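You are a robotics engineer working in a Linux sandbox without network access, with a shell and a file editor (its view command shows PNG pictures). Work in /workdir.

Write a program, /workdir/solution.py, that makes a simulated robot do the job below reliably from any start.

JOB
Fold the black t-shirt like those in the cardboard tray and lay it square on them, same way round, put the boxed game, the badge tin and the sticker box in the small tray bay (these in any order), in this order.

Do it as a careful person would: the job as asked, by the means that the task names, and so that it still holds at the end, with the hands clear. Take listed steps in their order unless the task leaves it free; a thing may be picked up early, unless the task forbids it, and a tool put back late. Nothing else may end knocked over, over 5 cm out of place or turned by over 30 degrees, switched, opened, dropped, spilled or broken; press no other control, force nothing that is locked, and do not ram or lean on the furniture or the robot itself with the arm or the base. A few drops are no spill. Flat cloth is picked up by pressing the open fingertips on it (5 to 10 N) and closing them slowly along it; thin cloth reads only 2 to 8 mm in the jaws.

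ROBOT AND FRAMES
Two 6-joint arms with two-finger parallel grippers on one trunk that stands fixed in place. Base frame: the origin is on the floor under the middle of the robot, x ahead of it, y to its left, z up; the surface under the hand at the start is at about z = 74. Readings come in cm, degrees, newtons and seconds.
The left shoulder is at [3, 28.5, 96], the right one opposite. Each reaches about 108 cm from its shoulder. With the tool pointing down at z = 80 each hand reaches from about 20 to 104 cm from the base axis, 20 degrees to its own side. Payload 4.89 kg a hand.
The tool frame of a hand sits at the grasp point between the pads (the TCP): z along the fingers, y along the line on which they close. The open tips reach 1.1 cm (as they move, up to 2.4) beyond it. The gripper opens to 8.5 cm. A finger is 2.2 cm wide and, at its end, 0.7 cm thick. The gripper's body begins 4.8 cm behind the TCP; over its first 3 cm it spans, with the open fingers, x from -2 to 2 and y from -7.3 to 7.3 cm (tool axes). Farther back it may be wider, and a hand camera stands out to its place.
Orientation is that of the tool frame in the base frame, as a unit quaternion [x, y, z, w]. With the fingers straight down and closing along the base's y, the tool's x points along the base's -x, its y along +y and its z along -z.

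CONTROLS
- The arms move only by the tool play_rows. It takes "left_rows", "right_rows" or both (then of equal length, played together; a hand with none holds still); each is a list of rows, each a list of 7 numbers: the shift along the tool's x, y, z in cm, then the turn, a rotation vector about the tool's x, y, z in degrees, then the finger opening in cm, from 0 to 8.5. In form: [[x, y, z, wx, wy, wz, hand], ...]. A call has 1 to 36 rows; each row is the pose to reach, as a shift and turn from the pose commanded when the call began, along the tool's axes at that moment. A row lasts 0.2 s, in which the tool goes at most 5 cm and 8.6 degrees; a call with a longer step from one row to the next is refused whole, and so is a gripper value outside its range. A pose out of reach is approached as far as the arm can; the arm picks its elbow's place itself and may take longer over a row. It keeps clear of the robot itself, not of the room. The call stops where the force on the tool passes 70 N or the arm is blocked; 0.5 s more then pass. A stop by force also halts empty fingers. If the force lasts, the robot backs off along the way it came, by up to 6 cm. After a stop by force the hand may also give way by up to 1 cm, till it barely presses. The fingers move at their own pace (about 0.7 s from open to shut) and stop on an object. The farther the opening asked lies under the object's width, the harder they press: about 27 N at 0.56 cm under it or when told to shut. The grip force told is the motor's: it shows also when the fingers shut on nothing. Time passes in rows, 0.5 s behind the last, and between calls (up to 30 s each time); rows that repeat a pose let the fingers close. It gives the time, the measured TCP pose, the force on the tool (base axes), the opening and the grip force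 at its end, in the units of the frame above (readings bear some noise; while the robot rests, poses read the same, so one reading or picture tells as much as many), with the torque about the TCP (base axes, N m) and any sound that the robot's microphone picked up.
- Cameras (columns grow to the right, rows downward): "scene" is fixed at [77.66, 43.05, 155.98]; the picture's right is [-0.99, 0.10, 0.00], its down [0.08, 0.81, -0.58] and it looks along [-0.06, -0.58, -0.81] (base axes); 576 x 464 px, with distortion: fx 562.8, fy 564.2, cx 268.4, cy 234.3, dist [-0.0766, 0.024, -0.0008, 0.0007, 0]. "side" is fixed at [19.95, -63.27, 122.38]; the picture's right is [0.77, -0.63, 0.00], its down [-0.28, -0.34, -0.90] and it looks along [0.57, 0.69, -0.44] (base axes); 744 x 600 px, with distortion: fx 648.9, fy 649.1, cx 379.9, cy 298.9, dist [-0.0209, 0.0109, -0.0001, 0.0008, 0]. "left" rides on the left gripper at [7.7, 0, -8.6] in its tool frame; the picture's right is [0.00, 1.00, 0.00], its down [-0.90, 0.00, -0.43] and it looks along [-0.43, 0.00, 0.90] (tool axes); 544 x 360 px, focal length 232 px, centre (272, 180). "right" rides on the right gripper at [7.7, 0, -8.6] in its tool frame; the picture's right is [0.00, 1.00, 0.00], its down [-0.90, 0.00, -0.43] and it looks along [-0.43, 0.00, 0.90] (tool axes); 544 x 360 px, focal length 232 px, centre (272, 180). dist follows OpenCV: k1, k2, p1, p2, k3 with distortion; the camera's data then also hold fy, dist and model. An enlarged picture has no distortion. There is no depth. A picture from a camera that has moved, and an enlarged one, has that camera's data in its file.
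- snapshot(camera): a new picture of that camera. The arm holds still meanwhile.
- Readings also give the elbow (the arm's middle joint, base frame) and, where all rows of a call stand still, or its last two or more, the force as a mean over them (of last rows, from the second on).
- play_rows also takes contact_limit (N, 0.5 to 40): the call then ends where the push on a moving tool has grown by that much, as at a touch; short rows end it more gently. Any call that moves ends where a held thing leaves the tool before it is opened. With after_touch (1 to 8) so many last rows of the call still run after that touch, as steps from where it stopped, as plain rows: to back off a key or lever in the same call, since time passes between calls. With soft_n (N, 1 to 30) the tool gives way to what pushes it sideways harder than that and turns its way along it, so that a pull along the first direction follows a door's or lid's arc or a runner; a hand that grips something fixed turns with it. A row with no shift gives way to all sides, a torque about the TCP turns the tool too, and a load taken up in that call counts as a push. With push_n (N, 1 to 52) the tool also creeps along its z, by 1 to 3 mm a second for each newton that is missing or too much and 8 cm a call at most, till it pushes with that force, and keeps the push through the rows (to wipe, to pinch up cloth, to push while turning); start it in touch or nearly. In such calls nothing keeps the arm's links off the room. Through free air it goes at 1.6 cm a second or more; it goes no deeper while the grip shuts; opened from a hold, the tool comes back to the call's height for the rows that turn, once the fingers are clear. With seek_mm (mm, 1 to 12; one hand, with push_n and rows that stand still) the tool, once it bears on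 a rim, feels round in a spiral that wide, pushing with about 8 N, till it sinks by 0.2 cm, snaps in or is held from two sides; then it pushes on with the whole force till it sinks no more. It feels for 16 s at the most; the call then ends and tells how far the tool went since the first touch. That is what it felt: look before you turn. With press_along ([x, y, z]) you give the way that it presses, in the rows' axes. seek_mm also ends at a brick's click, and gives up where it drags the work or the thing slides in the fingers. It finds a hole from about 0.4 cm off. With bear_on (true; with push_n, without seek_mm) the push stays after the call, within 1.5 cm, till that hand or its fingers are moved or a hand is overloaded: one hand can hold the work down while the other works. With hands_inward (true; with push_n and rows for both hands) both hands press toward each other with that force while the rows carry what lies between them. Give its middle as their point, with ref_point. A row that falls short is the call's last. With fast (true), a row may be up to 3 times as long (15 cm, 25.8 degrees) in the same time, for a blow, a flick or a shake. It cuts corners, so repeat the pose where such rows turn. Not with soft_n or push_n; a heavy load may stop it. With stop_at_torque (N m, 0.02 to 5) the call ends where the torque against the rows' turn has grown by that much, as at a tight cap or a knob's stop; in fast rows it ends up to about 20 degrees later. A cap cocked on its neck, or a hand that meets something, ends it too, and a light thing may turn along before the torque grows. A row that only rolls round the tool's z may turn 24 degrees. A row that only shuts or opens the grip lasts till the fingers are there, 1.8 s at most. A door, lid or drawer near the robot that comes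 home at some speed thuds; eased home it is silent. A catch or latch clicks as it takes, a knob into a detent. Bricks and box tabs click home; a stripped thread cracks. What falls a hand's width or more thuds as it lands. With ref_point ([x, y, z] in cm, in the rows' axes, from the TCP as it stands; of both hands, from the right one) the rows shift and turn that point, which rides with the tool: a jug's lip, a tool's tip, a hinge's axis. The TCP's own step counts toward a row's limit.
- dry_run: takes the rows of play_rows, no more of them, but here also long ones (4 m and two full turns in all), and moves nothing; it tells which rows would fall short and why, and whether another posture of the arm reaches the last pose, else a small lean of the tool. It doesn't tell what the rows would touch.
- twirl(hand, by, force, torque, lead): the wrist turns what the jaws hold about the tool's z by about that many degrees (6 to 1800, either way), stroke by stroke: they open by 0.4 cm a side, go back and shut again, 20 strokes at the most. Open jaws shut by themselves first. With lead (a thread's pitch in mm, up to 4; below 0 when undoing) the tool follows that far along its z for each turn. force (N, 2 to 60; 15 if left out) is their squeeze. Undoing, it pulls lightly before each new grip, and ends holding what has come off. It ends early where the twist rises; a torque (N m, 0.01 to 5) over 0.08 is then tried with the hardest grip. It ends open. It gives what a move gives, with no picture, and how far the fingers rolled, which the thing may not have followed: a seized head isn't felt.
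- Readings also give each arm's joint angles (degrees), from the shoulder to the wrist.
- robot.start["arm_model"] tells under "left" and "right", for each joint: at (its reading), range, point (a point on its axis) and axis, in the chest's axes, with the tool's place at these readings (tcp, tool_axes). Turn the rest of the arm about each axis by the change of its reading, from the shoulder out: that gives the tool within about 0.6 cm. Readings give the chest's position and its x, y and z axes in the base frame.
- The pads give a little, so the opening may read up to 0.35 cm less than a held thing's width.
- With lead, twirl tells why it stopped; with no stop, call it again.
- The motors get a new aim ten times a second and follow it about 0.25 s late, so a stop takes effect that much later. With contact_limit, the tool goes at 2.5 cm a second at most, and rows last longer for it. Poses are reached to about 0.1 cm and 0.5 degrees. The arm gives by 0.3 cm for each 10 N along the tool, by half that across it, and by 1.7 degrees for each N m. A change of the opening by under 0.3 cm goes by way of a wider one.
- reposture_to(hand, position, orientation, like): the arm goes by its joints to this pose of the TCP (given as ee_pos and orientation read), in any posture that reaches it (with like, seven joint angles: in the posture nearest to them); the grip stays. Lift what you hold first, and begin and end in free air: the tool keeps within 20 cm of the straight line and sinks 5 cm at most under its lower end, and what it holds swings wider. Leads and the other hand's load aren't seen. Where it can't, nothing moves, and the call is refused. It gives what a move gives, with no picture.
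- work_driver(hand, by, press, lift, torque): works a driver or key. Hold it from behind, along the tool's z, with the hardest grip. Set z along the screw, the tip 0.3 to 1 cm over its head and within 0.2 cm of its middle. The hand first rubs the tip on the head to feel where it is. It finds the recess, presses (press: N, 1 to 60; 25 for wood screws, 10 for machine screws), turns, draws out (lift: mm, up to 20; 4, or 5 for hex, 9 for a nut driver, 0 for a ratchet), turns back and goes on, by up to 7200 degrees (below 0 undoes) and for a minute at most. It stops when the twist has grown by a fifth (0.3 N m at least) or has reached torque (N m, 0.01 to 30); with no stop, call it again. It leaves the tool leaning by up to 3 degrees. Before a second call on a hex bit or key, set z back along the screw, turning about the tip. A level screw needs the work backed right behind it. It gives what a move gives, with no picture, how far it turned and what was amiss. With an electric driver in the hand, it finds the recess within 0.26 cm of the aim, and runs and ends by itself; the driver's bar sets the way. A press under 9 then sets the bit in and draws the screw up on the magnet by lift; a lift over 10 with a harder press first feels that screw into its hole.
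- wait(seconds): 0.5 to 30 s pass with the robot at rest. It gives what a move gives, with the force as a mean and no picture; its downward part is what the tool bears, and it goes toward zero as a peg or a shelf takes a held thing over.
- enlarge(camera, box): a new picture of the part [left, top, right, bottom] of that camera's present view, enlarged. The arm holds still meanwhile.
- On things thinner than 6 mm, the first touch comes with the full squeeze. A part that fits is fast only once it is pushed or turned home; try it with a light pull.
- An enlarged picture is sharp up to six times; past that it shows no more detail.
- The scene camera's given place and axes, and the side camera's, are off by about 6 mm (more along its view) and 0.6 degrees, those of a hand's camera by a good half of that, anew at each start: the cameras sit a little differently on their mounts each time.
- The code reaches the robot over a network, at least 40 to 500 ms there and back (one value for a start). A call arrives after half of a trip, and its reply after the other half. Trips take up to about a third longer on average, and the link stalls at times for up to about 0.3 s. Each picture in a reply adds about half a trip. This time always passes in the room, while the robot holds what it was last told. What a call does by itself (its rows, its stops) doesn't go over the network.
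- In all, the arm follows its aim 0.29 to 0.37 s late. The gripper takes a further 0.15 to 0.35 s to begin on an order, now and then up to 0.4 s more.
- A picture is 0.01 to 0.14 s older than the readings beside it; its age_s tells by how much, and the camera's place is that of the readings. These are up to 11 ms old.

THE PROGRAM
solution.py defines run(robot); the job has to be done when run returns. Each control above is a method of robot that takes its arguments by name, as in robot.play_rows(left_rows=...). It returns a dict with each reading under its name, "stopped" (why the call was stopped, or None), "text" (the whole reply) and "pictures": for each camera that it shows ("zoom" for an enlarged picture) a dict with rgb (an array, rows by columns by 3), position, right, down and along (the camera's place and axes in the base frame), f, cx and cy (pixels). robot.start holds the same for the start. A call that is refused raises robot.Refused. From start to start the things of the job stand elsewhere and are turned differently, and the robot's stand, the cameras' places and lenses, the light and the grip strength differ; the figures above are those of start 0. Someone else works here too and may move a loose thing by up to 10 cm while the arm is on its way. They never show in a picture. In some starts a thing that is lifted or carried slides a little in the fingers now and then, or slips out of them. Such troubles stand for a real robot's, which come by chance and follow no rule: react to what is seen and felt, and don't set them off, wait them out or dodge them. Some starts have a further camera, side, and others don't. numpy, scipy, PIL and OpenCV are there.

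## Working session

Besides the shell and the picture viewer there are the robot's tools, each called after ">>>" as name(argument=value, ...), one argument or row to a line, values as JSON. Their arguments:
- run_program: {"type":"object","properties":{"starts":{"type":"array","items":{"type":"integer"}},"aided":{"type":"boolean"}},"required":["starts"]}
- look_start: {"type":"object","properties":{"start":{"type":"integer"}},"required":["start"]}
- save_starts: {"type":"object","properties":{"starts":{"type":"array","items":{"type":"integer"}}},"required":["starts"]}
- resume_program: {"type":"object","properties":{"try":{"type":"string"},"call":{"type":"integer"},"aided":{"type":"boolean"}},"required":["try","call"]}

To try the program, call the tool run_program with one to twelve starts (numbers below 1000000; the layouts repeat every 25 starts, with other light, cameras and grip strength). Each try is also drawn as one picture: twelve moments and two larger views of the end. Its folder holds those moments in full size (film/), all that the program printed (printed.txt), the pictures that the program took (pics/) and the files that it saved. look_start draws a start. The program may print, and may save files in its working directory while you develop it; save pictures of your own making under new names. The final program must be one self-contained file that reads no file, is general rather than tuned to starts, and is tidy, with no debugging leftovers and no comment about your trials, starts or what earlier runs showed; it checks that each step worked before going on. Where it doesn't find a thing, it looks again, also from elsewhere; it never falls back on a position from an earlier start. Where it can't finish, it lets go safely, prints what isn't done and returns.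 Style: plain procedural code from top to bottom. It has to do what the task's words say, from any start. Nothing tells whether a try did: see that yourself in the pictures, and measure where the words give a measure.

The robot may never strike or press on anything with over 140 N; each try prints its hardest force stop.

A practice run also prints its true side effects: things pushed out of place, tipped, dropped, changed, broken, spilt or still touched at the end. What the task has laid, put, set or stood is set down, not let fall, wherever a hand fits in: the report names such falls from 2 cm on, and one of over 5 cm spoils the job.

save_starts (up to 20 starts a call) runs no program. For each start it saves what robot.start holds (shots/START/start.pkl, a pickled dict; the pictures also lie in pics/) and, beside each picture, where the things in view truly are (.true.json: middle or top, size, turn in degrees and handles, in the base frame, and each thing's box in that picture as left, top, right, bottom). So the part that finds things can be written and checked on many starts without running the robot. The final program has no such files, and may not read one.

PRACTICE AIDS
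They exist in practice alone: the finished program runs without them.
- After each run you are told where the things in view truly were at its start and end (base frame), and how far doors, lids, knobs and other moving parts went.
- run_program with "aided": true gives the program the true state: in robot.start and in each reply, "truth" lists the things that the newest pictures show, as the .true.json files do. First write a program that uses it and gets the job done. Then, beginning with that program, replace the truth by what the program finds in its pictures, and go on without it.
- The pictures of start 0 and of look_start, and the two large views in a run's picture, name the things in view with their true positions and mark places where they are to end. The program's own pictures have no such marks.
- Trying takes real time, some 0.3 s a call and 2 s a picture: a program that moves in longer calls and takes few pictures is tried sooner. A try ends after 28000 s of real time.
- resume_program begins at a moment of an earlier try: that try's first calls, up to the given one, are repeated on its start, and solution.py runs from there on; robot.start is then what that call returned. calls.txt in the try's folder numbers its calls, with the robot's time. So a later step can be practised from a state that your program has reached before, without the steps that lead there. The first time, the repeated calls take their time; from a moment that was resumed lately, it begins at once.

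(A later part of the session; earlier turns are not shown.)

```bash
cd /workdir && cat dev/mk.sh && wc -l dev/*.py && cat dev/core.py dev/dbg.py
```

```text
#!/bin/bash
cd /workdir; cat "$@" > solution.py; python3 -m py_compile solution.py
  543 dev/act.py
  223 dev/core.py
   49 dev/dbg.py
   20 dev/e1.py
   26 dev/e2.py
   90 dev/e3.py
  153 dev/e4.py
   47 dev/kin.py
   69 dev/lib0.py
    7 dev/mg.py
   32 dev/mock.py
   21 dev/montage.py
  314 dev/see.py
   65 dev/shirtvis.py
   12 dev/show.py
   30 dev/t1.py
   21 dev/t2.py
   13 dev/t3.py
   64 dev/vis.py
 1799 total
import itertools

import cv2
import numpy as np
from scipy import ndimage, optimize
from scipy.spatial.transform import Rotation as Rot

HANDS = ("left", "right")
TABLE = 74.0
state = {}


class Trouble(Exception):
    """A step that cannot be finished."""


# ---------------------------------------------------------------- geometry

def unit(v):
    v = np.asarray(v, float)
    return v / max(np.linalg.norm(v), 1e-9)


def heading(v):
    return float(np.degrees(np.arctan2(v[1], v[0])))


def towards(angle):
    return np.array([np.cos(np.radians(angle)), np.sin(np.radians(angle))])


def left_of(v):
    return np.array([-v[1], v[0]])


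def wrap(angle, period=360.0):
    return (angle + period / 2) % period - period / 2


def at(xy, height):
    """The point that lies this high over a place on the table."""
    return np.array([xy[0], xy[1], TABLE + height])


def placed(points, pose):
    """Points given along and to the left of a pose (x, y, heading), as places on the table."""
    along = towards(pose[2])
    return np.asarray(pose[:2]) + np.asarray(points, float) @ np.array([along, left_of(along)])


def seen_from(places, pose):
    """Places on the table, as points along and to the left of a pose."""
    along = towards(pose[2])
    return (np.asarray(places, float) - pose[:2]) @ np.array([along, left_of(along)]).T


def tool(yaw=0.0, lean=0.0, lean_to=0.0):
    """Fingers down, turned by yaw, then leaned so that they point towards the heading lean_to."""
    tilt = Rot.from_rotvec(-np.radians(lean) * np.append(left_of(towards(lean_to)), 0.0))
    return tilt * Rot.from_euler("z", yaw, degrees=True) * Rot.from_quat([0, 1, 0, 0])


def tip_length(opening):
    """How far the fingertips reach beyond the TCP."""
    return float(np.interp(opening, [0, 2, 3, 4, 5, 6, 7, 8.5], [2.4, 2.36, 2.29, 2.18, 2.03, 1.83, 1.58, 1.1]))


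def tip_pose(point, turn, opening):
    """The waypoint (TCP, orientation, opening) that has the middle of the fingertips at the point."""
    return np.asarray(point, float) - turn.apply([0, 0, tip_length(opening)]), turn, opening


def arm_at(hand, place, turn):
    """For a TCP pose: the stretch from shoulder to wrist in cm, and the angle of the last joint."""
    side = 1 if hand == "left" else -1
    along, across = turn.apply([0, 0, 1]), turn.apply([1, 0, 0])
    wrist = place - 24.2 * along - state["base"][hand]
    out = towards(heading(wrist) + side * np.degrees(np.arcsin(min(1.0, 13.4 / np.linalg.norm(wrist[:2])))))
    normal = np.append(left_of(out), 0.0)
    link = unit(np.cross(along, normal))
    joint = wrist - 10.0 * link
    roll = np.degrees(np.arctan2(np.cross(across, link) @ along, -across @ link))
    return float(np.hypot(joint[:2] @ out, joint[2])), float(roll)


def reaches(hand, place, turn):
    stretch, roll = arm_at(hand, place, turn)
    return stretch < 79.5 and abs(roll) < 168


def outward(hand, point):
    """The heading from an arm's base to a point."""
    return heading(np.asarray(point)[:2] - state["base"][hand][:2])


def reaching_tool(hand, point, yaw, least=0):
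    """The tool at this yaw, leaned away from the arm's base just enough for its tips to reach the point."""
    for lean in range(least, 66, 3):
        turn = tool(yaw, lean, outward(hand, point))
        if arm_at(hand, *tip_pose(point, turn, 0)[:2])[0] < 78.5:
            break
    return turn


# ---------------------------------------------------------------- moving

def note(reply):
    if "left_ee_pos" in reply:
        state["now"] = reply
    dbg_note(reply)  #DBG
    return reply


def place_of(hand):
    return np.array(state["now"][hand + "_ee_pos"], float)


def turn_of(hand):
    return Rot.from_quat(state["now"][hand + "_orientation"])


def width_of(hand):
    return state["now"][hand + "_width"]


def tips_of(hand):
    return place_of(hand) + turn_of(hand).apply([0, 0, tip_length(width_of(hand))])


def here(hand, shift=(0, 0, 0), opening=None):
    """The waypoint where the hand is now, shifted along the base axes."""
    return place_of(hand) + shift, turn_of(hand), state["grip"][hand] if opening is None else opening


def lean_and_yaw(hand, place, turn):
    """An orientation as a tilt vector and a yaw; the yaw is counted the way round that the wrist can go."""
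    along = turn.apply([0, 0, 1])
    tilt = unit(np.cross([0, 0, -1], along)) * np.arccos(np.clip(-along[2], -1, 1))
    yaw = heading((Rot.from_rotvec(-tilt) * turn).apply([-1, 0, 0]))
    rough = outward(hand, place) - arm_at(hand, place, turn)[1]
    return np.append(tilt, np.radians(rough + wrap(yaw - rough)))


def move(robot, routes, step=4.6, swing=7.8, **options):
    """Takes each hand of routes through its waypoints, the hands in step; gives why it stopped, or None."""
    poses = {hand: [] for hand in routes}
    last = {hand: here(hand) for hand in routes}
    for leg in zip(*routes.values()):
        goal = dict(zip(routes, leg))
        angles = {hand: (lean_and_yaw(hand, *last[hand][:2]), lean_and_yaw(hand, *goal[hand][:2])) for hand in routes}
        count = 1
        for hand, (first, second) in angles.items():
            count = max(count, np.linalg.norm(goal[hand][0] - last[hand][0]) / step,
                        1.1 * np.degrees(np.linalg.norm(second - first)) / swing)
        count = int(np.ceil(count))
        for hand, (first, second) in angles.items():
            for part in np.arange(1, count + 1) / count:
                mix = first + part * (second - first)
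                poses[hand].append((last[hand][0] + part * (goal[hand][0] - last[hand][0]),
                                    Rot.from_rotvec(mix[:3]) * tool(np.degrees(mix[3])), goal[hand][2]))
        last = goal
    for begin in range(0, max(map(len, poses.values())), 36):
        rows = {}
        for hand in routes:
            back = turn_of(hand).inv()
            rows[hand + "_rows"] = [
                [*map(float, back.apply(place - place_of(hand))),
                 *map(float, (back * turn).as_rotvec(degrees=True)), float(opening)]
                for place, turn, opening in poses[hand][begin:begin + 36]]
            state["grip"][hand] = rows[hand + "_rows"][-1][6]
        stopped = note(robot.play_rows(**rows, **options))["stopped"]
        dbg_move(rows, options, {h: poses[h][begin:begin + 36][-1] for h in routes})  #DBG
        if stopped:
            return stopped
    return None


def travel(robot, routes):
    """A brisk move of empty hands through free air."""
    return move(robot, routes, step=9.0, swing=18.0, fast=True)


def arrived(hand, waypoint, within=1.5):
    return np.linalg.norm(place_of(hand) - waypoint[0]) < within \
        and np.degrees((turn_of(hand).inv() * waypoint[1]).magnitude()) < 4 * within


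def go_to(robot, goals):
    """Takes empty hands up clear of the things on the table, and then to their goals."""
    routes = {hand: [here(hand, (0, 0, max(0, TABLE + 14 - tips_of(hand)[2]))), goal]
              for hand, goal in goals.items() if not arrived(hand, goal) or state["grip"][hand] != goal[2]}
    if routes:
        travel(robot, routes)


def holds(hand):
    return state["grip"][hand] == 0 and width_of(hand) > 0.07


def carry(robot, routes, step=3.5):
    """A move with something in the jaws, which has to be there still at its end."""
    stopped = move(robot, routes, step)
    if not all(holds(hand) for hand in routes):
        raise Trouble("it slipped out of the fingers")
    if stopped or not all(arrived(hand, route[-1], 4.0) for hand, route in routes.items()):
        raise Trouble("the arm did not get there")


def let_go(robot, aways, opening):
    """Opens the jaws, draws each hand aside by its shift and lifts it."""
    move(robot, {hand: [here(hand, (0, 0, 0), opening), here(hand, (0, 0, 0.1), opening),
                        here(hand, (*away, 0.2), opening), here(hand, (*away, 3), opening),
                        here(hand, (*away, 7.5), opening)] for hand, away in aways.items()})


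def set_up(robot):
    state.clear()
    note(robot.start)
    chest = np.array(robot.start["chest position"], float)
    state["base"] = {hand: chest + robot.start["arm_model"][hand]["point"][0] for hand in HANDS}
    state["grip"] = {hand: 8.5 for hand in HANDS}
    state["white"] = {hand: white_of(robot.start["pictures"][hand]) for hand in HANDS}


import time as _time, pickle as _pickle, sys as _sys
_D = {'t0': _time.time(), 'n': 0, 'k': 0}
def log(*a):
    with open('log.txt', 'a') as f:
        print(*[np.round(x, 2).tolist() if isinstance(x, (np.ndarray, float, np.floating)) else x for x in a], file=f)
def dbg_note(r):
    if 'left_ee_pos' in r: _D.setdefault('p0', r['left_ee_pos'][0] + 7 * r['left_ee_pos'][1])
    if r.get('truth'):
        for t in r['truth']:
            if t['name'] == 'folded black t-shirt' and t['centre'][2] < 76.5: continue
            _D[t['name']] = t
def dbg_move(rows, options, goals):
    r = state['now']
    f = _sys._getframe(2)
    if f.f_code.co_name == 'travel': f = f.f_back
    keys = ('t:', 'left_', 'right_', 'chest', 'left joints', 'right joints', 'truth')
    extra = ' | '.join(l for l in r['text'].split('\n') if not l.startswith(keys))
    log(f"[{f.f_code.co_name}] t={r['t']} real={_time.time()-_D['t0']:.0f} n={len(next(iter(rows.values())))}",
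        *[f"{h[0]}:{np.round(tips_of(h)-[0,0,74],1).tolist()} e{np.linalg.norm(place_of(h)-goals[h][0]):.1f} F{r[h+'_ft_force']} w{r[h+'_width']} g{r[h+'_finger_force']}" for h in goals], extra[:300])
def dbg_shirt():
    t = _D.get('black t-shirt')
    if t: log('   TRUE', t['own_corners'], t['neck'], t['lies_open'], t['top_z'])
def dbg_snap(robot, name, point=None, radius=30, cams=('scene', 'side')):
    for c in cams:
        try: r = robot.snapshot(camera=c)
        except robot.Refused: continue
        dbg_note(r)
        dbg_save(name + '_' + c, r['pictures'][c]['rgb'])
    dbg_shirt()
def dbg_save(name, rgb):
    _D['k'] += 1
    cv2.imwrite(f"d{_D['k']:02d}_{name}.png", rgb[..., ::-1] if rgb.ndim == 3 else rgb)
def dbg_dump(obj):
    _D['k'] += 1
    f = _sys._getframe(2)
    if f.f_code.co_name == 'look_at_shirt': f = f.f_back
    _pickle.dump(dict(obj, mat=state.get('mat'), tray=state.get('tray'), truth={k: v for k, v in _D.items() if isinstance(v, dict)}), open(f"d{_D['k']:02d}_{f.f_code.co_name}.pkl", 'wb'))
    log('PIC', _D['k'], f.f_code.co_name)
def dbg_true(name):
    t = _D.get(name)
    return f"TRUE {t['centre']} {t['yaw']}" if t else ''
def VAR(k, *values):
    if 'seed' not in _D:
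        import os
        _D['seed'] = int(abs(_D.get('p0', 0)) * 100)
    v = values[np.random.RandomState(_D['seed'] * 31 + k).randint(len(values))]
    if ('v', k) not in _D: _D[('v', k)] = 1; log('VAR', k, v)
    return v
```

```bash
cd /workdir && cat dev/see.py
```

```text
# ---------------------------------------------------------------- cameras and maps

CELL = 0.25
MAP_FROM = np.array([10.0, -100.0])
MAP_SHAPE = (400, 640)
GRID = np.moveaxis(np.indices(MAP_SHAPE), 0, -1) * CELL + MAP_FROM
CAMERA_ON_TOOL = np.array([7.7, 0.0, -8.6])
CLEAR_OF_FINGERS = [111, 0, 433, 213]


def camera_pose(target, height, slant):
    """The waypoint from which a hand's camera, this high and slanted forwards, has the target clear of the fingers."""
    turn = tool(0, slant - 10.6)
    eye = at((target[0] - height * np.tan(np.radians(slant)), target[1]), height)
    return eye - turn.apply(CAMERA_ON_TOOL), turn, 8.5


def view(robot, hand):
    picture = note(robot.enlarge(camera=hand, box=CLEAR_OF_FINGERS))["pictures"]["zoom"]
    dbg_dump(dict(picture, white=state["white"][hand]))  #DBG
    return dict(picture, white=state["white"][hand])


def wide_view(robot, hand):
    picture = note(robot.snapshot(camera=hand))["pictures"][hand]
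    dbg_dump(dict(picture, white=state["white"][hand]))  #DBG
    return dict(picture, white=state["white"][hand])


def tints(picture):
    """Blue against red, green against both, and the brightness of red, as logarithms and free of colour cast."""
    smooth = cv2.GaussianBlur(picture["rgb"].astype(np.float32), (0, 0), 0.9)
    red, green, blue = np.moveaxis(np.log(smooth + 4.0), -1, 0)
    return (np.dstack([blue - red, green - (red + blue) / 2, red]) - picture.get("white", 0)).astype(np.float32)


def white_of(picture):
    """The tints of the pale grey things in a picture."""
    values = tints(picture)
    grey = values[(np.abs(values[..., 0]) < 0.25) & (np.abs(values[..., 1]) < 0.12)]
    return np.median(grey[grey[:, 2] > np.percentile(grey[:, 2], 90) - 0.5], axis=0)


def project(picture, points):
    rel = np.asarray(points, float) - picture["position"]
    depth = np.maximum(rel @ picture["along"], 1e-3)
    return np.stack([picture["cx"] + picture["f"] * (rel @ picture["right"]) / depth,
                     picture["cy"] + picture["f"] * (rel @ picture["down"]) / depth], -1) - 0.5


def place_seen(picture, pixel, height):
    """Where the line of sight through a pixel meets the level this high over the table."""
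    ray = picture["along"] * picture["f"] + picture["right"] * (pixel[0] + 0.5 - picture["cx"]) \
        + picture["down"] * (pixel[1] + 0.5 - picture["cy"])
    return (picture["position"] + ray * (TABLE + height - picture["position"][2]) / min(ray[2], -1.0))[:2]


def plan_view(picture, height):
    """The three tints as maps of the level this high over the table; NaN where the picture does not reach."""
    pixels = project(picture, np.dstack([GRID, np.full(MAP_SHAPE, TABLE + height)])).astype(np.float32)
    maps = cv2.remap(tints(picture), np.clip(pixels, -9, 9999), None, cv2.INTER_LINEAR, borderValue=(np.nan,) * 3)
    return np.moveaxis(maps, -1, 0)


def sample(values, places):
    cells = (np.asarray(places, float) - MAP_FROM) / CELL
    return ndimage.map_coordinates(values, np.moveaxis(cells, -1, 0), order=1, mode="nearest")


def disc(radius):
    size = 2 * int(round(radius / CELL)) + 1
    return cv2.getStructuringElement(cv2.MORPH_ELLIPSE, (size, size))


def grown(mask, radius):
    return cv2.dilate(mask.astype(np.uint8), disc(radius)) > 0


def shrunk(mask, radius):
    return cv2.erode(mask.astype(np.uint8), disc(radius)) > 0


def area_of(mask):
    return float(mask.sum()) * CELL ** 2


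def largest_patch(mask):
    """The largest connected part of a mask, with its holes filled."""
    count, labels, stats, _ = cv2.connectedComponentsWithStats(mask.astype(np.uint8), connectivity=4)
    return ndimage.binary_fill_holes(labels == 1 + np.argmax(stats[1:, 4])) if count > 1 else mask


def rectangle(pose, length, width):
    return (np.abs(seen_from(GRID, pose)) < (length / 2, width / 2)).all(axis=2)


def outline(mask):
    contours, _ = cv2.findContours(mask.astype(np.uint8), cv2.RETR_EXTERNAL, cv2.CHAIN_APPROX_NONE)
    return max(contours, key=len)[:, 0, ::-1] * CELL + MAP_FROM


def depth_map(mask):
    """How far each cell lies inside the mask, in cm; negative outside."""
    inside = cv2.distanceTransform(mask.astype(np.uint8), cv2.DIST_L2, 5)
    outside = cv2.distanceTransform((~mask).astype(np.uint8), cv2.DIST_L2, 5)
    return np.where(mask, inside - 0.5, 0.5 - outside) * CELL


def traced(*corners):
    """Points along a line through the corners, and their mirror images."""
    half = np.vstack([np.linspace(a, b, int(np.linalg.norm(np.subtract(b, a))) + 2)
                      for a, b in zip(corners, corners[1:])])
    return np.vstack([half, half * (1, -1)])


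def fit_edge(depth, points, pose):
    """Moves a pose till the points lie on the edge of a mask; gives the pose and the mean miss in cm."""
    result = optimize.least_squares(lambda change: sample(depth, placed(points, pose + change - 1)), np.ones(3),
                                    loss="cauchy", f_scale=0.5, diff_step=0.05, x_scale=[1, 1, 3], max_nfev=20)
    return pose + result.x - 1, float(np.mean(np.minimum(np.abs(result.fun), 3.0)))


def edge_at(mask, pose, along, side):
    """How far the mask reaches to one side (+1 left, -1 right) of a pose's axis, at that place along it."""
    offsets = np.arange(0, 30, 0.1)
    line = placed(np.c_[np.full(len(offsets), along), side * offsets], pose)
    inside = sample(mask.astype(np.float32), line) > 0.5
    return float(offsets[inside].max()) if inside.any() else 0.0


def box_of(mask, pose):
    """The pose, length and width of a mask that is about square, from a rough pose of its middle."""
    steps = np.arange(-6.0, 6.1)
    for _ in range(2):
        left, right = (np.polyfit(steps, [edge_at(mask, pose, k, side) for k in steps], 1) for side in (1, -1))
        back, front = (np.percentile([edge_at(mask, pose + (0, 0, 90), k, side) for k in steps], 85)
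                       for side in (1, -1))
        pose = np.append(placed(((front - back) / 2, (left[1] - right[1]) / 2), pose),
                         pose[2] + np.degrees(np.arctan((left[0] - right[0]) / 2)))
    return pose, front + back, left[1] + right[1]


# ---------------------------------------------------------------- seeing the mat and the tray

TRAY_LENGTH, TRAY_WIDTH, TRAY_HEIGHT = 42.0, 25.6, 2.8
BAY_MIDDLE, BAY_LENGTH, BAY_WIDTH, BAY_FLOOR = 15.0, 11.0, 24.6, 0.4
STACK_HEIGHT = 4.6
TRAY_EDGE = traced((-21, 0), (-21, 12.8), (21, 12.8), (21, 0))


def mat_in(picture, height=0.4):
    """The cells that show the blue mat, and the tint maps measured against the mat's own tints."""
    maps = plan_view(picture, height)
    bluish = (maps[0] > 0.3) & (maps[0] < 0.85) & (np.abs(maps[1] - 0.05) < 0.2)
    mat = bluish & largest_patch(grown(shrunk(bluish, 0.5), 0.5))
    if area_of(mat) < 200:
        return None, None
    maps = maps - np.median(maps[:, mat], axis=1)[:, None, None]
    return grown(shrunk((np.abs(maps[0]) < 0.23) & (np.abs(maps[1]) < 0.15), 0.5), 0.5), maps


def cardboard_in(picture, height):
    blue, green, light = plan_view(picture, height)
    return (blue < -0.3) & (np.abs(green) < 0.18) & (light > -1.0)


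def find_tray(picture):
    """The middle of the tray, headed towards its small bay."""
    card = cardboard_in(picture, TRAY_HEIGHT)
    tray = grown(shrunk(largest_patch(shrunk(grown(card, 0.5), 0.5)), 1.0), 1.0)
    if area_of(tray) < 0.8 * TRAY_LENGTH * TRAY_WIDTH:
        return None
    middle, (first, second), angle = cv2.minAreaRect(outline(tray).astype(np.float32))
    pose, miss = fit_edge(depth_map(tray), TRAY_EDGE, np.array([*middle, angle + 90 * (second > first)]))
    if seen_from(GRID[tray & card], pose)[:, 0].mean() < 0:
        pose[2] += 180
    log('tray', pose, miss, dbg_true('stall tray'))  #DBG
    return np.append(pose[:2], wrap(pose[2])) if miss < 0.6 else None


def print_in(picture, height):
    """The cells that show the blue or the orange of a shirt's print."""
    blue, green, light = plan_view(picture, height)
    return ((blue - 2 * green > 0.42) & (green < -0.04)) | ((blue < -0.5) & (light > -0.6))


def stack_in(picture, tray, height):
    """The cells of the tray's large bay that are covered by shirts."""
    covered = rectangle(tray, TRAY_LENGTH - 1, TRAY_WIDTH - 0.5) & ~cardboard_in(picture, height)
    return grown(shrunk(largest_patch(grown(shrunk(covered, 0.5), 0.5)), 0.75), 0.75)


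def find_stack(picture, tray):
    """The middle of the folded shirts, headed from their print towards their collars."""
    stack = stack_in(picture, tray, STACK_HEIGHT - 0.7) & ~np.isnan(plan_view(picture, STACK_HEIGHT)[0])
    if not 300 < area_of(stack) < 560:
        return None
    pose, length, width = box_of(stack, np.append(GRID[stack].mean(axis=0), tray[2]))
    printed = shrunk(stack, 1.5) & print_in(picture, STACK_HEIGHT)
    if printed.any() and seen_from(GRID[printed], pose)[:, 0].mean() > 0:
        pose[2] = wrap(pose[2] + 180)
    log('stack', pose, length, width, area_of(stack), area_of(printed), dbg_true('folded black t-shirt'))  #DBG
    return pose


# ---------------------------------------------------------------- seeing the shirt

SHIRT_LENGTH, SHIRT_HALF = 43.3, 15.5
HEM_EDGE = traced((0, 0), (0, SHIRT_HALF), (16, SHIRT_HALF))
NECK_EDGE = traced((-1.3, 0), (-1.1, 3), (0, 5.2), (-1.7, 6.8), (-2.6, 9))
SHOULDER_EDGE = traced((-1.3, 0), (-1.1, 3), (0, 5.2), (-1.7, 6.8), (-4.5, 14))


def shirt_in(picture, height=0.4):
    """The cells on and beside the mat that show the loose shirt."""
    mat, maps = mat_in(picture, height)
    if mat is None:
        return None
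    low, high = state["mat"]
    dark = (maps[0] < -0.23) & (maps[0] > -0.75) & (maps[1] < 0.1) & (maps[2] < 0.3)
    near_mat = ((GRID > low - (1.0, 8)) & (GRID < high + (0, 8))).all(axis=2)
    cloth = (dark | print_in(picture, height) & shrunk(grown(dark, 2), 2.25)) & near_mat \
        & ~rectangle(state["tray"], TRAY_LENGTH + 1, TRAY_WIDTH + 1)
    shirt = largest_patch(grown(shrunk(cloth, 0.5), 0.5))
    return shirt if area_of(shirt) > 60 else None


def find_hem(shirt):
    """The middle of the hem, headed towards the neck, if the hem lies open."""
    depth = depth_map(shirt)
    corners = cv2.approxPolyDP(outline(shirt).astype(np.float32), 1.0, True)[:, 0].astype(float)
    guesses = [np.append((a + b) / 2, heading(b - a) + 90) for a in corners for b in corners
               if 23 < np.linalg.norm(b - a) < 35]
    guesses.sort(key=lambda pose: np.abs(sample(depth, placed(HEM_EDGE, pose))).mean())
    fits = [fit_edge(depth, HEM_EDGE, pose) for pose in guesses[:3]]
    log('hem', *[(np.round(p, 1).tolist(), round(m, 2)) for p, m in fits])  #DBG
    fits = [(pose, miss) for pose, miss in fits if miss < 0.9 and sample(depth, placed([(8, 0)], pose))[0] > 5]
    return min(fits, key=lambda fit: fit[1])[0] if fits else None


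def lies_face_up(picture, shirt, hem):
    """Whether the lettering of the front shows: it begins 19 cm from the hem, well before the orange digits."""
    printed = print_in(picture, 0.4) & shrunk(shirt, 0.75)
    if area_of(printed) < 6:
        return False
    orange = printed & (plan_view(picture, 0.4)[0] < 0)
    begins = np.percentile(seen_from(GRID[printed], hem)[:, 0], 3)
    lead = np.percentile(seen_from(GRID[orange], hem)[:, 0], 3) - begins if area_of(orange) > 1 else 3.5
    log('lettering', area_of(printed), begins, lead)  #DBG
    return begins - 1.5 * lead < 16.8


# ---------------------------------------------------------------- seeing the small things

SIZES = {"boxed game": (5.6, 2.4, 7.4), "sticker box": (5.2, 3.6, 3.0), "badge tin": (4.9, 4.9, 2.7)}
COMPASS = np.array([towards(angle) for angle in range(0, 360, 15)])


def colour_of(name, picture):
    """The pixels that have the thing's colour; a weaker tint will do for its shaded, lettered sides."""
    blue, green, light = np.moveaxis(tints(picture), -1, 0)
    if name == "boxed game":
        return ndimage.binary_dilation(green > 0.4, iterations=9, mask=(green > 0.28) | (green > 0.2) & (light < -0.6))
    if name == "sticker box":
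        shaded = (blue > 0.3) & (green < -0.02) & (light < -0.8)
        return ndimage.binary_dilation((blue - 2 * green > 0.76) & (blue > 0.6), iterations=9, mask=shaded)
    return (blue < -0.6) & (green < -0.26)


def corners_of(name, size, pose):
    """Points whose outline is that of the thing's coloured part: a whole box, or the tin's lid."""
    if name == "badge tin":
        plan, levels = COMPASS * size[0] / 2, (size[2] - 0.7, size[2])
    else:
        plan, levels = np.array([(1, 1), (1, -1), (-1, -1), (-1, 1)]) * size[:2] / 2, (0, size[2])
    return np.vstack([np.c_[placed(plan, pose), np.full(len(plan), TABLE + level)] for level in levels])


def fit_thing(name, size, picture, pixels):
    """The pose at which a thing of this size has the outline of the pixels, and the miss in cm."""
    start = place_seen(picture, (pixels.min(axis=0) + pixels.max(axis=0)) / 2, size[2] / 2)
    scale = (at(start, size[2] / 2) - picture["position"]) @ picture["along"] / picture["f"]
    extent = (pixels @ COMPASS.T).max(axis=0)

    def misses(pose):
        gaps = ((project(picture, corners_of(name, size, pose)) @ COMPASS.T).max(axis=0) - extent) * scale
        return gaps - 0.5 * gaps.mean()

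    guesses = sorted((np.append(start, yaw) for yaw in range(10, 190, 15)), key=lambda pose: misses(pose).std())
    fits = [optimize.least_squares(misses, pose, x_scale=[1, 1, 15], max_nfev=12) for pose in guesses[:3]]
    best = min(fits, key=lambda fit: fit.cost)
    return best.x, float(np.sqrt(np.mean(best.fun ** 2)))


def find_thing(name, picture, near, within):
    """The pose and the size, as it stands or lies, of the thing, if the picture shows it near that place."""
    a, b, c = SIZES[name]
    sizes = [(a, b, c)] if name == "badge tin" else [(a, b, c), (a, c, b), (c, b, a)]
    mask = cv2.morphologyEx(colour_of(name, picture).astype(np.uint8), cv2.MORPH_CLOSE, np.ones((5, 5), np.uint8))
    mask = cv2.morphologyEx(mask, cv2.MORPH_OPEN, np.ones((3, 3), np.uint8))
    fits = []
    for contour in cv2.findContours(mask, cv2.RETR_EXTERNAL, cv2.CHAIN_APPROX_SIMPLE)[0]:
        hull = cv2.convexHull(contour)[:, 0]
        place = place_seen(picture, hull.mean(axis=0), c / 2)
        scale = (at(place, c / 2) - picture["position"]) @ picture["along"] / picture["f"]
        if np.linalg.norm(place - near) < within and 7 < cv2.contourArea(hull) * scale ** 2 < 90:
            for size in sizes:
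                pose, miss = fit_thing(name, size, picture, hull)
                fits.append((miss + 0.12 * (size != sizes[0]), pose, size))
    fits = [fit for fit in fits if seen_from(fit[1][:2], state["tray"])[0] > 3]
    log(name, *[(round(m, 2), np.round(p, 1).tolist(), s[2]) for m, p, s in sorted(fits, key=lambda f: f[0])[:4]], dbg_true(name))  #DBG
    fits = [fit for fit in fits if fit[0] < 0.55]
    return min(fits, key=lambda fit: fit[0])[1:] if fits else None
```

```bash
cd /workdir && sed -n 1,420p dev/act.py
```

```text
# ---------------------------------------------------------------- looking round

def on_mat(along, across):
    """The place so far beyond the mat's near edge and to the left of its middle line."""
    low, high = state["mat"]
    return np.array([low[0] + along, (low[1] + high[1]) / 2 + across])


def parked(hand):
    return tip_pose(at(on_mat(22, 66 if hand == "left" else -2), 36), tool(0), 8.5)


def look_with(robot, hand, target, height, slant):
    go_to(robot, {other: camera_pose(target, height, slant) if other == hand else parked(other) for other in HANDS})
    return view(robot, hand)


def find_mat(robot):
    pictures = [dict(robot.start["pictures"]["right"], white=state["white"]["right"])]
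    for shift in (5, -15, 25):
        go_to(robot, {"right": camera_pose(state["base"]["right"][:2] + (42, shift), 72, 7)})
        pictures.append(view(robot, "right"))
        mats = [mat_in(picture)[0] for picture in pictures]
        if mats[-1] is not None:
            cells = GRID[largest_patch(np.any([mat for mat in mats if mat is not None], axis=0))]
            state["mat"] = np.percentile(cells, [0.4, 99.6], axis=0)
            log('mat', state["mat"])  #DBG
            if np.ptp(state["mat"], axis=0).min() > 50:
                return
    raise Trouble("the mat was not found")


def look_at_tray(robot):
    target = state["tray"][:2] if "tray" in state else on_mat(24, 41)
    for shift in ((-2, 0), (-2, 12), (-9, -8), (5, 5)):
        picture = look_with(robot, "left", target + shift, 62, 6)
        tray = find_tray(picture)
        if tray is not None:
            state["tray"] = tray
            return picture
    raise Trouble("the tray was not found")


def look_at_stack(robot):
    for hand, along in (("right", -6), ("left", -6), ("left", -2)):
        target = placed((along, 0), state["tray"])
        if hand == "right":
            target[1] = min(target[1], state["base"]["right"][1] + 54)
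        stack = find_stack(look_with(robot, hand, target, 43, 6), state["tray"])
        if stack is not None:
            return stack
        look_at_tray(robot)
    raise Trouble("the folded shirts were not found")


def look_at_shirt(robot):
    for across in (0, 12, -12):
        picture = look_with(robot, "right", on_mat(23, across), 72, 8)
        shirt = shirt_in(picture)
        dbg_shirt()  #DBG
        if shirt is not None:
            return picture, shirt
    raise Trouble("the t-shirt was not found")


# ---------------------------------------------------------------- handling cloth

def pinching_tool(hand, spot, yaw, least=0):
    """The tool at this yaw, leaned just enough to reach over the spot; both fingertips stay level."""
    lean_to = yaw if towards(yaw) @ towards(outward(hand, spot)) > 0 else yaw + 180
    for lean in range(least, 34, 3):
        turn = tool(yaw, lean, lean_to)
        if arm_at(hand, *tip_pose(at(spot, 6), turn, 4)[:2])[0] < 79.5:
            break
    return turn


def pinch(robot, grips, opening, hover=9.0, level=0.0):
    """Pinches up cloth. Each grip is (spot, orientation, inward): the outer finger sweeps inward to the spot."""
    def over(height):
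        return {hand: tip_pose(at(spot - 0.46 * opening * np.array(inward), level + height), turn, opening)
                for hand, (spot, turn, inward) in grips.items()}

    go_to(robot, over(hover))
    stopped = move(robot, {hand: [goal] for hand, goal in over(1.0).items()}, 3.0)
    if stopped or not all(arrived(hand, goal) for hand, goal in over(1.0).items()):
        raise Trouble("the hands did not get down to the cloth")
    closing = [(0.8, 0.01), (0.6, 0.1), (0.4, 0.2), (0, 0.3), (0, 0.45), (0, 0.46)]
    move(robot, {hand: [here(hand)] * 4 + [here(hand, (*(np.multiply(inward, opening * shift) + 0.015 * row), 0),
                                                opening * part) for row, (part, shift) in enumerate(closing, 1)]
                 for hand, (_, _, inward) in grips.items()}, push_n=6)
    weak = [hand for hand in grips if state["now"][hand + "_finger_force"] < 14]
    if weak:
        move(robot, {hand: [here(hand, (0.03, 0, 0), max(0.32, width_of(hand) - 0.1)),
                            here(hand, (0.06, 0, 0), max(0.32, width_of(hand) - 0.1)),
                            here(hand, (0.03, 0, 0.1), 0), here(hand, (0, 0, 0.2), 0)] for hand in weak})
    if all(holds(hand) for hand in grips):
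        return True
    let_go(robot, {hand: (0, 0) for hand in grips}, opening)
    return False


def put_cloth_down(robot):
    """Lowers cloth that is still held on to the mat, and lets go of it."""
    holding = [hand for hand in HANDS if holds(hand)]
    go_to(robot, {hand: parked(hand) for hand in HANDS if hand not in holding})
    if not holding:
        return
    middle = np.mean([tips_of(hand) for hand in holding], axis=0)
    if middle[2] > TABLE + 5:
        stops = [at(on_mat(14, 6), middle[2] - TABLE), at(on_mat(32, 6), 4)]
        move(robot, {hand: [here(hand, stop - middle) for stop in stops] for hand in holding}, 3.0)
    let_go(robot, {hand: (0, 0) for hand in holding}, 4.0)


# ---------------------------------------------------------------- laying the shirt flat

def room_on_mat(picture, shirt):
    """A map of the distance to the edge of the mat or to anything else that stands on it."""
    free = mat_in(picture)[0] | grown(shirt, 1.5)
    tall = grown(shrunk(plan_view(picture, 0.4)[1] > 0.4, 0.25), 4.5)
    return depth_map(shrunk(grown(free, 1.0), 1.0) & ~tall & ~rectangle(state["tray"], TRAY_LENGTH, TRAY_WIDTH))


def crowding(room, first, second, wanted):
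    """The square of what a line lacks of the room wanted round it."""
    return max(0.0, wanted - sample(room, np.linspace(first, second, 25)).min()) ** 2


def far_corners(shirt, skip):
    """Two corners of the heap that lie far apart, a little inside its edge; skip passes over the farthest pairs."""
    hull = cv2.convexHull(outline(shirt).astype(np.float32))[:, 0].astype(float)
    pairs = []
    for a, b in sorted(((a, b) for a in hull for b in hull if (b - a) @ towards(105) > 0),
                       key=lambda pair: -np.linalg.norm(pair[1] - pair[0])):
        if not pairs or np.linalg.norm(b - a) > 19 and all(np.linalg.norm([a - c, b - d]) > 9 for c, d in pairs):
            pairs.append((a, b))
    a, b = pairs[skip % len(pairs)]
    return {"left": b - 1.5 * unit(b - a), "right": a + 1.5 * unit(b - a)}


def spread_out(robot, spots, room):
    """Lifts the shirt by two spots, draws them apart and lays it down sideways."""
    line = min((np.array([on_mat(0, 0)[0] * 0.4 + 42.6 - back, on_mat(0, 19 - aside)[1]])
                for back in range(3) for aside in range(7)),
               key=lambda p: crowding(room, p - (12, 1), p + (17, -1), 4) - 0.3 * p.sum() + max(0, -27 - p[1]) ** 2)
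    angle = wrap(heading(spots["left"] - spots["right"]) - 105) + 105
    turns = {"left": pinching_tool("left", spots["left"], angle - 180), "right": tool(min(angle, 140))}
    log('spread', spots, line, angle)  #DBG
    if not pinch(robot, {hand: (spots[hand], turns[hand], (0, 0)) for hand in HANDS}, 4.0, hover=14):
        return

    def hold(along, across, height, *angles):
        return tip_pose(at(line + (along, across), height), tool(*angles), 0)

    carry(robot, {"left": [here("left", (0, 0, 15)), hold(-14, 0, 40, 0, 35, -80)],
                  "right": [here("right", (0, 0, 15)), hold(14, 0, 40, 150, 25, 0)]}, 4.6)
    move(robot, {"left": [here("left", (-8, 0, 0))], "right": [hold(23, 0, 40, 150, 42, 0)]}, 0.5, contact_limit=2.5)
    if not all(holds(hand) for hand in HANDS):
        raise Trouble("it slipped out of the fingers")
    half = min(np.linalg.norm(tips_of("left") - tips_of("right")) / 2 - 0.5, 22)
    carry(robot, {"left": [hold(-half, 0, 29, 0, 35, -80), hold(-half, -20, 11, 0, 55, -90),
                           hold(2 - half, -31, 1.5, 0, 55, -90)],
                  "right": [hold(half, 0, 29, 150, 42, 0), hold(half, -20, 11, 140, 38, 0),
                            hold(half - 2, -31, 1.5, 135, 35, -20)]})
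    let_go(robot, {hand: (0, 0) for hand in HANDS}, 2.5)


def collar_place(room):
    """Where the collar is to lie so that the flat shirt is clear of other things and within reach of both hands."""
    def cost(p):
        stretch = np.linalg.norm(p + (41.5, 7.4) - state["base"]["left"][:2])
        return (crowding(room, p + (SHIRT_LENGTH, -SHIRT_HALF), p + (SHIRT_LENGTH, SHIRT_HALF), 7)
                + crowding(room, p + (8, -19), p + (8, 21), 3) + crowding(room, p + (17, -19), p + (17, 20), 3)
                + 0.3 * max(0, stretch - 94) ** 2 + 0.1 * max(0, 27 - p[0]) ** 2
                + 0.02 * np.sum((p - on_mat(2, 1)) ** 2))

    return min((on_mat(along, across) for along in range(8) for across in range(-6, 8)), key=cost)


def lay_by_hem(robot, spots, room, face_up):
    """Lifts the shirt by the corners of its hem and draws it out flat, the collar towards the robot."""
    collar = collar_place(room)
    span = spots["left"] - spots["right"]
    swing = wrap(90 - heading(span))
    yaw = 90 if swing > 30 else -90
    log('lay', spots, collar, swing)  #DBG
    if not pinch(robot, {hand: (spots[hand], pinching_tool(hand, spots[hand], yaw - swing), (0, 0))
                         for hand in HANDS}, 4.0, hover=10):
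        return
    half = np.linalg.norm(span) / 2 + VAR(0, 0.25, -0.2)
    midway = np.array([42.0, collar[1] + 6])
    first = np.append((2 * midway + spots["left"] + spots["right"]) / 4, -swing / 2)
    lifts, lays = {}, {}
    for hand, side in zip(HANDS, (1, -1)):
        point = at(placed((0, side * half), first), 16)
        leans = [(10, -70), (25, -110), (15, -70)] if hand == "left" else [(15, 200), (42, 205), (20, 200)]
        top = tool(yaw, *leans[1])
        lifts[hand] = [tip_pose(point, reaching_tool(hand, point, yaw - swing / 2), 0),
                       tip_pose(at(midway + (0, side * half), 32), tool(yaw, *leans[0]), 0)] \
            + [tip_pose(at(collar + (0, side * half), 48), top, 0)] * 4
        low = reaching_tool(hand, at(collar + (43, side * half), 5), yaw)
        lays[hand] = [tip_pose(at(collar + (along, side * half), height), turn, 0) for along, height, turn in
                      ((0, 40, top), (20, 21, tool(yaw, *leans[2])), (38, 5, low), (42.8, 0.9, low))]
    carry(robot, lifts, 4.6)
    carry(robot, lays)
    let_go(robot, {hand: (VAR(1, 2.5, 1.5) if face_up else 1.0, 0) for hand in HANDS}, 3.0)


def flat_shape(shirt, hem, slack):
    """For a shirt that lies flat: the middle of its collar, headed towards the hem, and its length."""
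    neck, miss = fit_edge(depth_map(shirt), SHOULDER_EDGE, np.append(placed((SHIRT_LENGTH, 0), hem), hem[2]))
    axis, length = np.append(neck[:2], heading(hem[:2] - neck[:2])), np.linalg.norm(hem[:2] - neck[:2])
    narrowest = min(edge_at(shirt, axis, along, side) for along in range(8, 40, 3) for side in (1, -1))
    log('flat', axis, length, miss, narrowest, area_of(shirt), wrap(neck[2] - hem[2]))  #DBG
    flat = miss < 0.5 + 0.25 * slack and abs(length - SHIRT_LENGTH) < 1.8 + slack and abs(axis[2]) < 12 \
        and narrowest > 13.5 - slack and abs(wrap(neck[2] - hem[2])) < 7 + 3 * slack
    return (axis, length) if flat else None


def lay_flat(robot):
    """Works on the shirt till it lies flat on its front, the collar towards the robot."""
    spreads = lays = 0
    for _ in range(10):
        picture, shirt = look_at_shirt(robot)
        room, hem = room_on_mat(picture, shirt), find_hem(shirt)
        spots = far_corners(shirt, spreads // 2)
        if hem is not None:
            face_up = lies_face_up(picture, shirt, hem)
            shape = None if face_up else flat_shape(shirt, hem, max(0, lays - 1))
            if shape:
                return shirt, *shape
            corners = dict(zip(HANDS, placed([(0.2, 14.2), (0.2, -14.2)], hem)[::1 if face_up else -1]))
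            if lays < 3 and abs(wrap(90 - heading(corners["left"] - corners["right"]))) < 118:
                lay_by_hem(robot, corners, room, face_up)
                lays += 1
                continue
            edge = outline(shrunk(shirt, 1.0))
            across = seen_from(edge, hem)[:, 1]
            spots = dict(zip(HANDS, sorted(edge[[across.argmin(), across.argmax()]], key=lambda p: -p @ towards(105))))
        spread_out(robot, spots, room)
        spreads, lays = spreads + 1, 0
    raise Trouble("it would not lie flat")


# ---------------------------------------------------------------- folding

FOLD_LINE = 8.8
SHOULDER_DROP = 2.6


def fold_over(robot, shirt, axis, side, along):
    """Turns the shirt's edge at this place over the fold line on its side."""
    inward = -side * left_of(towards(axis[2]))
    edge = min(edge_at(shirt, axis, along + shift, side) for shift in (-0.8, 0.8))
    radius = edge - 1.9 - FOLD_LINE
    log('fold', side, along, edge, radius)  #DBG
    turn = tool(axis[2], np.interp(axis[0] + along, [30, 42], [22, 0]), axis[2] + 180)
    if not pinch(robot, {"right": (placed((along, side * (edge - 1.9)), axis), turn, inward)}, 3.5):
        return
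    arc = [towards(angle) * (radius, 0.7 * radius) + (0, 0.3 + angle / 200) for angle in (45, 90, 135, 180)]
    carry(robot, {"right": [tip_pose(at(placed((along, side * (FOLD_LINE + out)), axis), height), turn, 0)
                            for out, height in arc]}, 2.5)
    let_go(robot, {"right": VAR(2, 1.5, 0.5) * inward}, 2.5)


def fold_sides(robot, shirt, axis, length):
    """Folds both sides on to the back: first by the sleeve, then wherever cloth still stands out."""
    places = np.arange(4.0, length - 1.5)
    for side in (-1, 1):
        along = VAR(3, 10.0, 12.5)
        for _ in range(4):
            fold_over(robot, shirt, axis, side, along)
            shirt = look_at_shirt(robot)[1]
            edges = np.array([edge_at(shirt, axis, place, side) for place in places])
            log('edges', edges[::4])  #DBG
            if edges.max() < FOLD_LINE + 2.8:
                break
            along = places[edges.argmax()]
        if edges.max() > FOLD_LINE + 4 or edges.min() < FOLD_LINE - 3:
            raise Trouble("a side would not stay folded")
    return shirt


def corner_of(shirt, axis, angle):
    """The point of the shirt that lies farthest in this direction, as seen from a pose."""
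    edge = seen_from(outline(shirt), axis)
    reach = edge @ towards(angle)
    return edge[reach > reach.max() - 0.3].mean(axis=0)


def fold_in_half(robot, shirt, axis, length):
    """Takes the shoulders over on to the hem, which brings the print to the top."""
    for _ in range(3):
        neck = fit_edge(depth_map(shirt), NECK_EDGE, axis + (0, 0, 180))[0]
        begin = seen_from(neck[:2], axis)[0] + SHOULDER_DROP + 1.6
        sides = {hand: side * max(7.0, edge_at(shirt, axis, begin + 0.5, side) - 1.5)
                 for hand, side in zip(HANDS, (1, -1))}
        lean = float(np.interp(axis[0], [22, 31], [32, 20]))
        turns = {"left": tool(axis[2] - 135, lean, axis[2] - 135), "right": tool(axis[2] - 45, lean + 6, axis[2] + 135)}
        log('half', neck, begin, sides)  #DBG
        if pinch(robot, {hand: (placed((begin, sides[hand]), axis), turns[hand],
                                towards(axis[2] - 45 * np.sign(sides[hand]))) for hand in HANDS}, 4.0, hover=7):
            break
        shirt = look_at_shirt(robot)[1]
    else:
        raise Trouble("the shoulders could not be picked up")
    end = length - VAR(4, 1.8, 2.6)
    routes = {hand: [] for hand in HANDS}
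    for part, height in ((0.12, 7), (0.33, 13), (0.55, 15), (0.82, 9.5), (1.0, 1.6)):
        yaw = axis[2] + 90 * part
        points = {hand: at(placed((begin + part * (end - begin), sides[hand]), axis), height) for hand in HANDS}
        lean = 22 if part < 0.7 else 9
        routes["left"].append(tip_pose(points["left"], pinching_tool("left", points["left"], yaw - 135, lean), 0))
        routes["right"].append(tip_pose(points["right"], tool(2 * axis[2] - yaw - 45, 26, 2 * axis[2] - yaw + 135), 0))
    carry(robot, routes, 3.0)
    let_go(robot, {hand: VAR(5, 2.0, 0.8) * towards(axis[2] + 45 * np.sign(sides[hand])) for hand in HANDS}, 3.0)
    return np.append(placed((length - 10.5, 0), axis), axis[2])


def lay_on_stack(robot, rough):
    """Lifts the folded shirt by the corners of its open end and lays it on the others, the fold first."""
    stack = look_at_stack(robot)
    for _ in range(3):
        shirt = shirt_in(look_with(robot, "right", rough[:2], 43, 6), 1.2)
        if shirt is None:
            raise Trouble("the t-shirt was not found")
        pose, length, width = box_of(shirt, np.append(GRID[shirt].mean(axis=0), rough[2]))
        log('packet', pose, length, width, area_of(shirt)); dbg_shirt()  #DBG
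        if not (19 < length < 27 and 16 < width < 23):
            raise Trouble("the fold did not come out square")
        spots = {hand: corner_of(shirt, pose, 50 * side) - VAR(6, 2.6, 3.3) * towards(40 * side)
                 for hand, side in zip(HANDS, (1, -1))}
        grips = {}
        for hand, side in zip(HANDS, (1, -1)):
            spots[hand][1] = side * max(6.8, side * spots[hand][1])
            spot, yaw = placed(spots[hand], pose), pose[2] - 48 * side
            grips[hand] = (spot, pinching_tool(hand, spot, yaw, 9), towards(yaw - 90 * side))
        log('spots', spots)  #DBG
        if pinch(robot, grips, 5.5):
            break
    else:
        raise Trouble("the folded shirt could not be picked up")
    hang = length / 2 + np.mean([spot[0] for spot in spots.values()])

    def route(where, steps):
        routes = {hand: [] for hand in HANDS}
        for hand, side in zip(HANDS, (1, -1)):
            for back, height in steps:
                point = at(placed(spots[hand] - (back, 0), where), height)
                routes[hand].append(tip_pose(point, reaching_tool(hand, point, where[2] - 48 * side, 6), 0))
        return routes

    lift = route(pose, [(4, 7), (13, 16), (hang, hang + 9)])
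    over = route(stack, [(hang + 1, hang + 9)] * 4)
    carry(robot, {hand: lift[hand] + over[hand] for hand in HANDS})
    dbg_snap(robot, 'hang')  #DBG
    carry(robot, route(stack, [(hang + 1, STACK_HEIGHT + hang - 2), (13, STACK_HEIGHT + 13), (4, STACK_HEIGHT + 6),
                               (0, STACK_HEIGHT + 1.2)]), 2.5)
    let_go(robot, {hand: 1.2 * towards(stack[2] + 42 * side) for hand, side in zip(HANDS, (1, -1))}, 4.0)
    picture = look_with(robot, "left", stack[:2], 43, 6)
    log('end', stack, *box_of(stack_in(picture, state["tray"], 5.0), stack)); dbg_shirt()  #DBG


def fold_shirt(robot):
    for attempt in range(1):
        try:
            shirt, axis, length = lay_flat(robot)
            shirt = fold_sides(robot, shirt, axis, length)
            lay_on_stack(robot, fold_in_half(robot, shirt, axis, length))
            return
        except Trouble as trouble:
            log('TROUBLE', trouble)  #DBG
            put_cloth_down(robot)


# ---------------------------------------------------------------- filling the small bay

def look_at_things(robot):
    """Finds the small things; gives for each its pose, its size and the picture that shows it."""
    things = {}
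    for along, across in ((26, 0), (26, 18), (26, -18), (20, 8), (32, -8)):
        target = placed((along, across), state["tray"])
        picture = look_with(robot, "left" if target[1] > 0 else "right", target, 44, 20)
        for name in SIZES:
            found = name not in things and find_thing(name, picture, placed((24, 0), state["tray"]), 40)
            if found:
                things[name] = (*found, picture)
        if len(things) == len(SIZES):
            break
    return things


def in_bay(name, pose, size):
    corners = seen_from(corners_of(name, size, pose)[:, :2], state["tray"]) - (BAY_MIDDLE, 0)
    return bool((np.abs(corners) < (BAY_LENGTH / 2 + 0.6, BAY_WIDTH / 2 + 0.6)).all())


def room_round(name, things):
    """Maps of the distance from a place near this thing to any other thing, and to those that may be tall."""
    pose, size, picture = things[name]
    maps = np.nan_to_num(plan_view(picture, 0.0))
    edges = np.sqrt(np.sum(np.square(np.gradient(maps, CELL, axis=(1, 2))), axis=(0, 1))) > 0.22
    edges &= (np.abs(GRID - state["mat"][1]) > 1.3).all(axis=2) & shrunk(maps[2] != 0, 0.75)
    tall = edges & ~rectangle(state["tray"], TRAY_LENGTH + 4, TRAY_WIDTH + 4)
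    for other, (place, extent, _) in things.items():
        shape = np.zeros(MAP_SHAPE, bool)
        for height in np.linspace(0, extent[2], 4):
            seen = place_seen(picture, project(picture, at(place, height)), 0)
            shape |= rectangle(np.append(seen, place[2]), extent[0] + 3, extent[1] + 3)
        tall &= ~shape
        if other == name:
            edges &= ~shape
    for other, (place, extent, _) in things.items():
        if other != name:
            edges |= rectangle(place, *extent[:2])
            tall |= rectangle(place, *extent[:2]) & (extent[2] > 4)
    dbg_save('room', np.dstack([edges, tall, np.clip(maps[2] + 1.5, 0, 2) / 2])[150:360, 250:560] * 255.0)  #DBG
```

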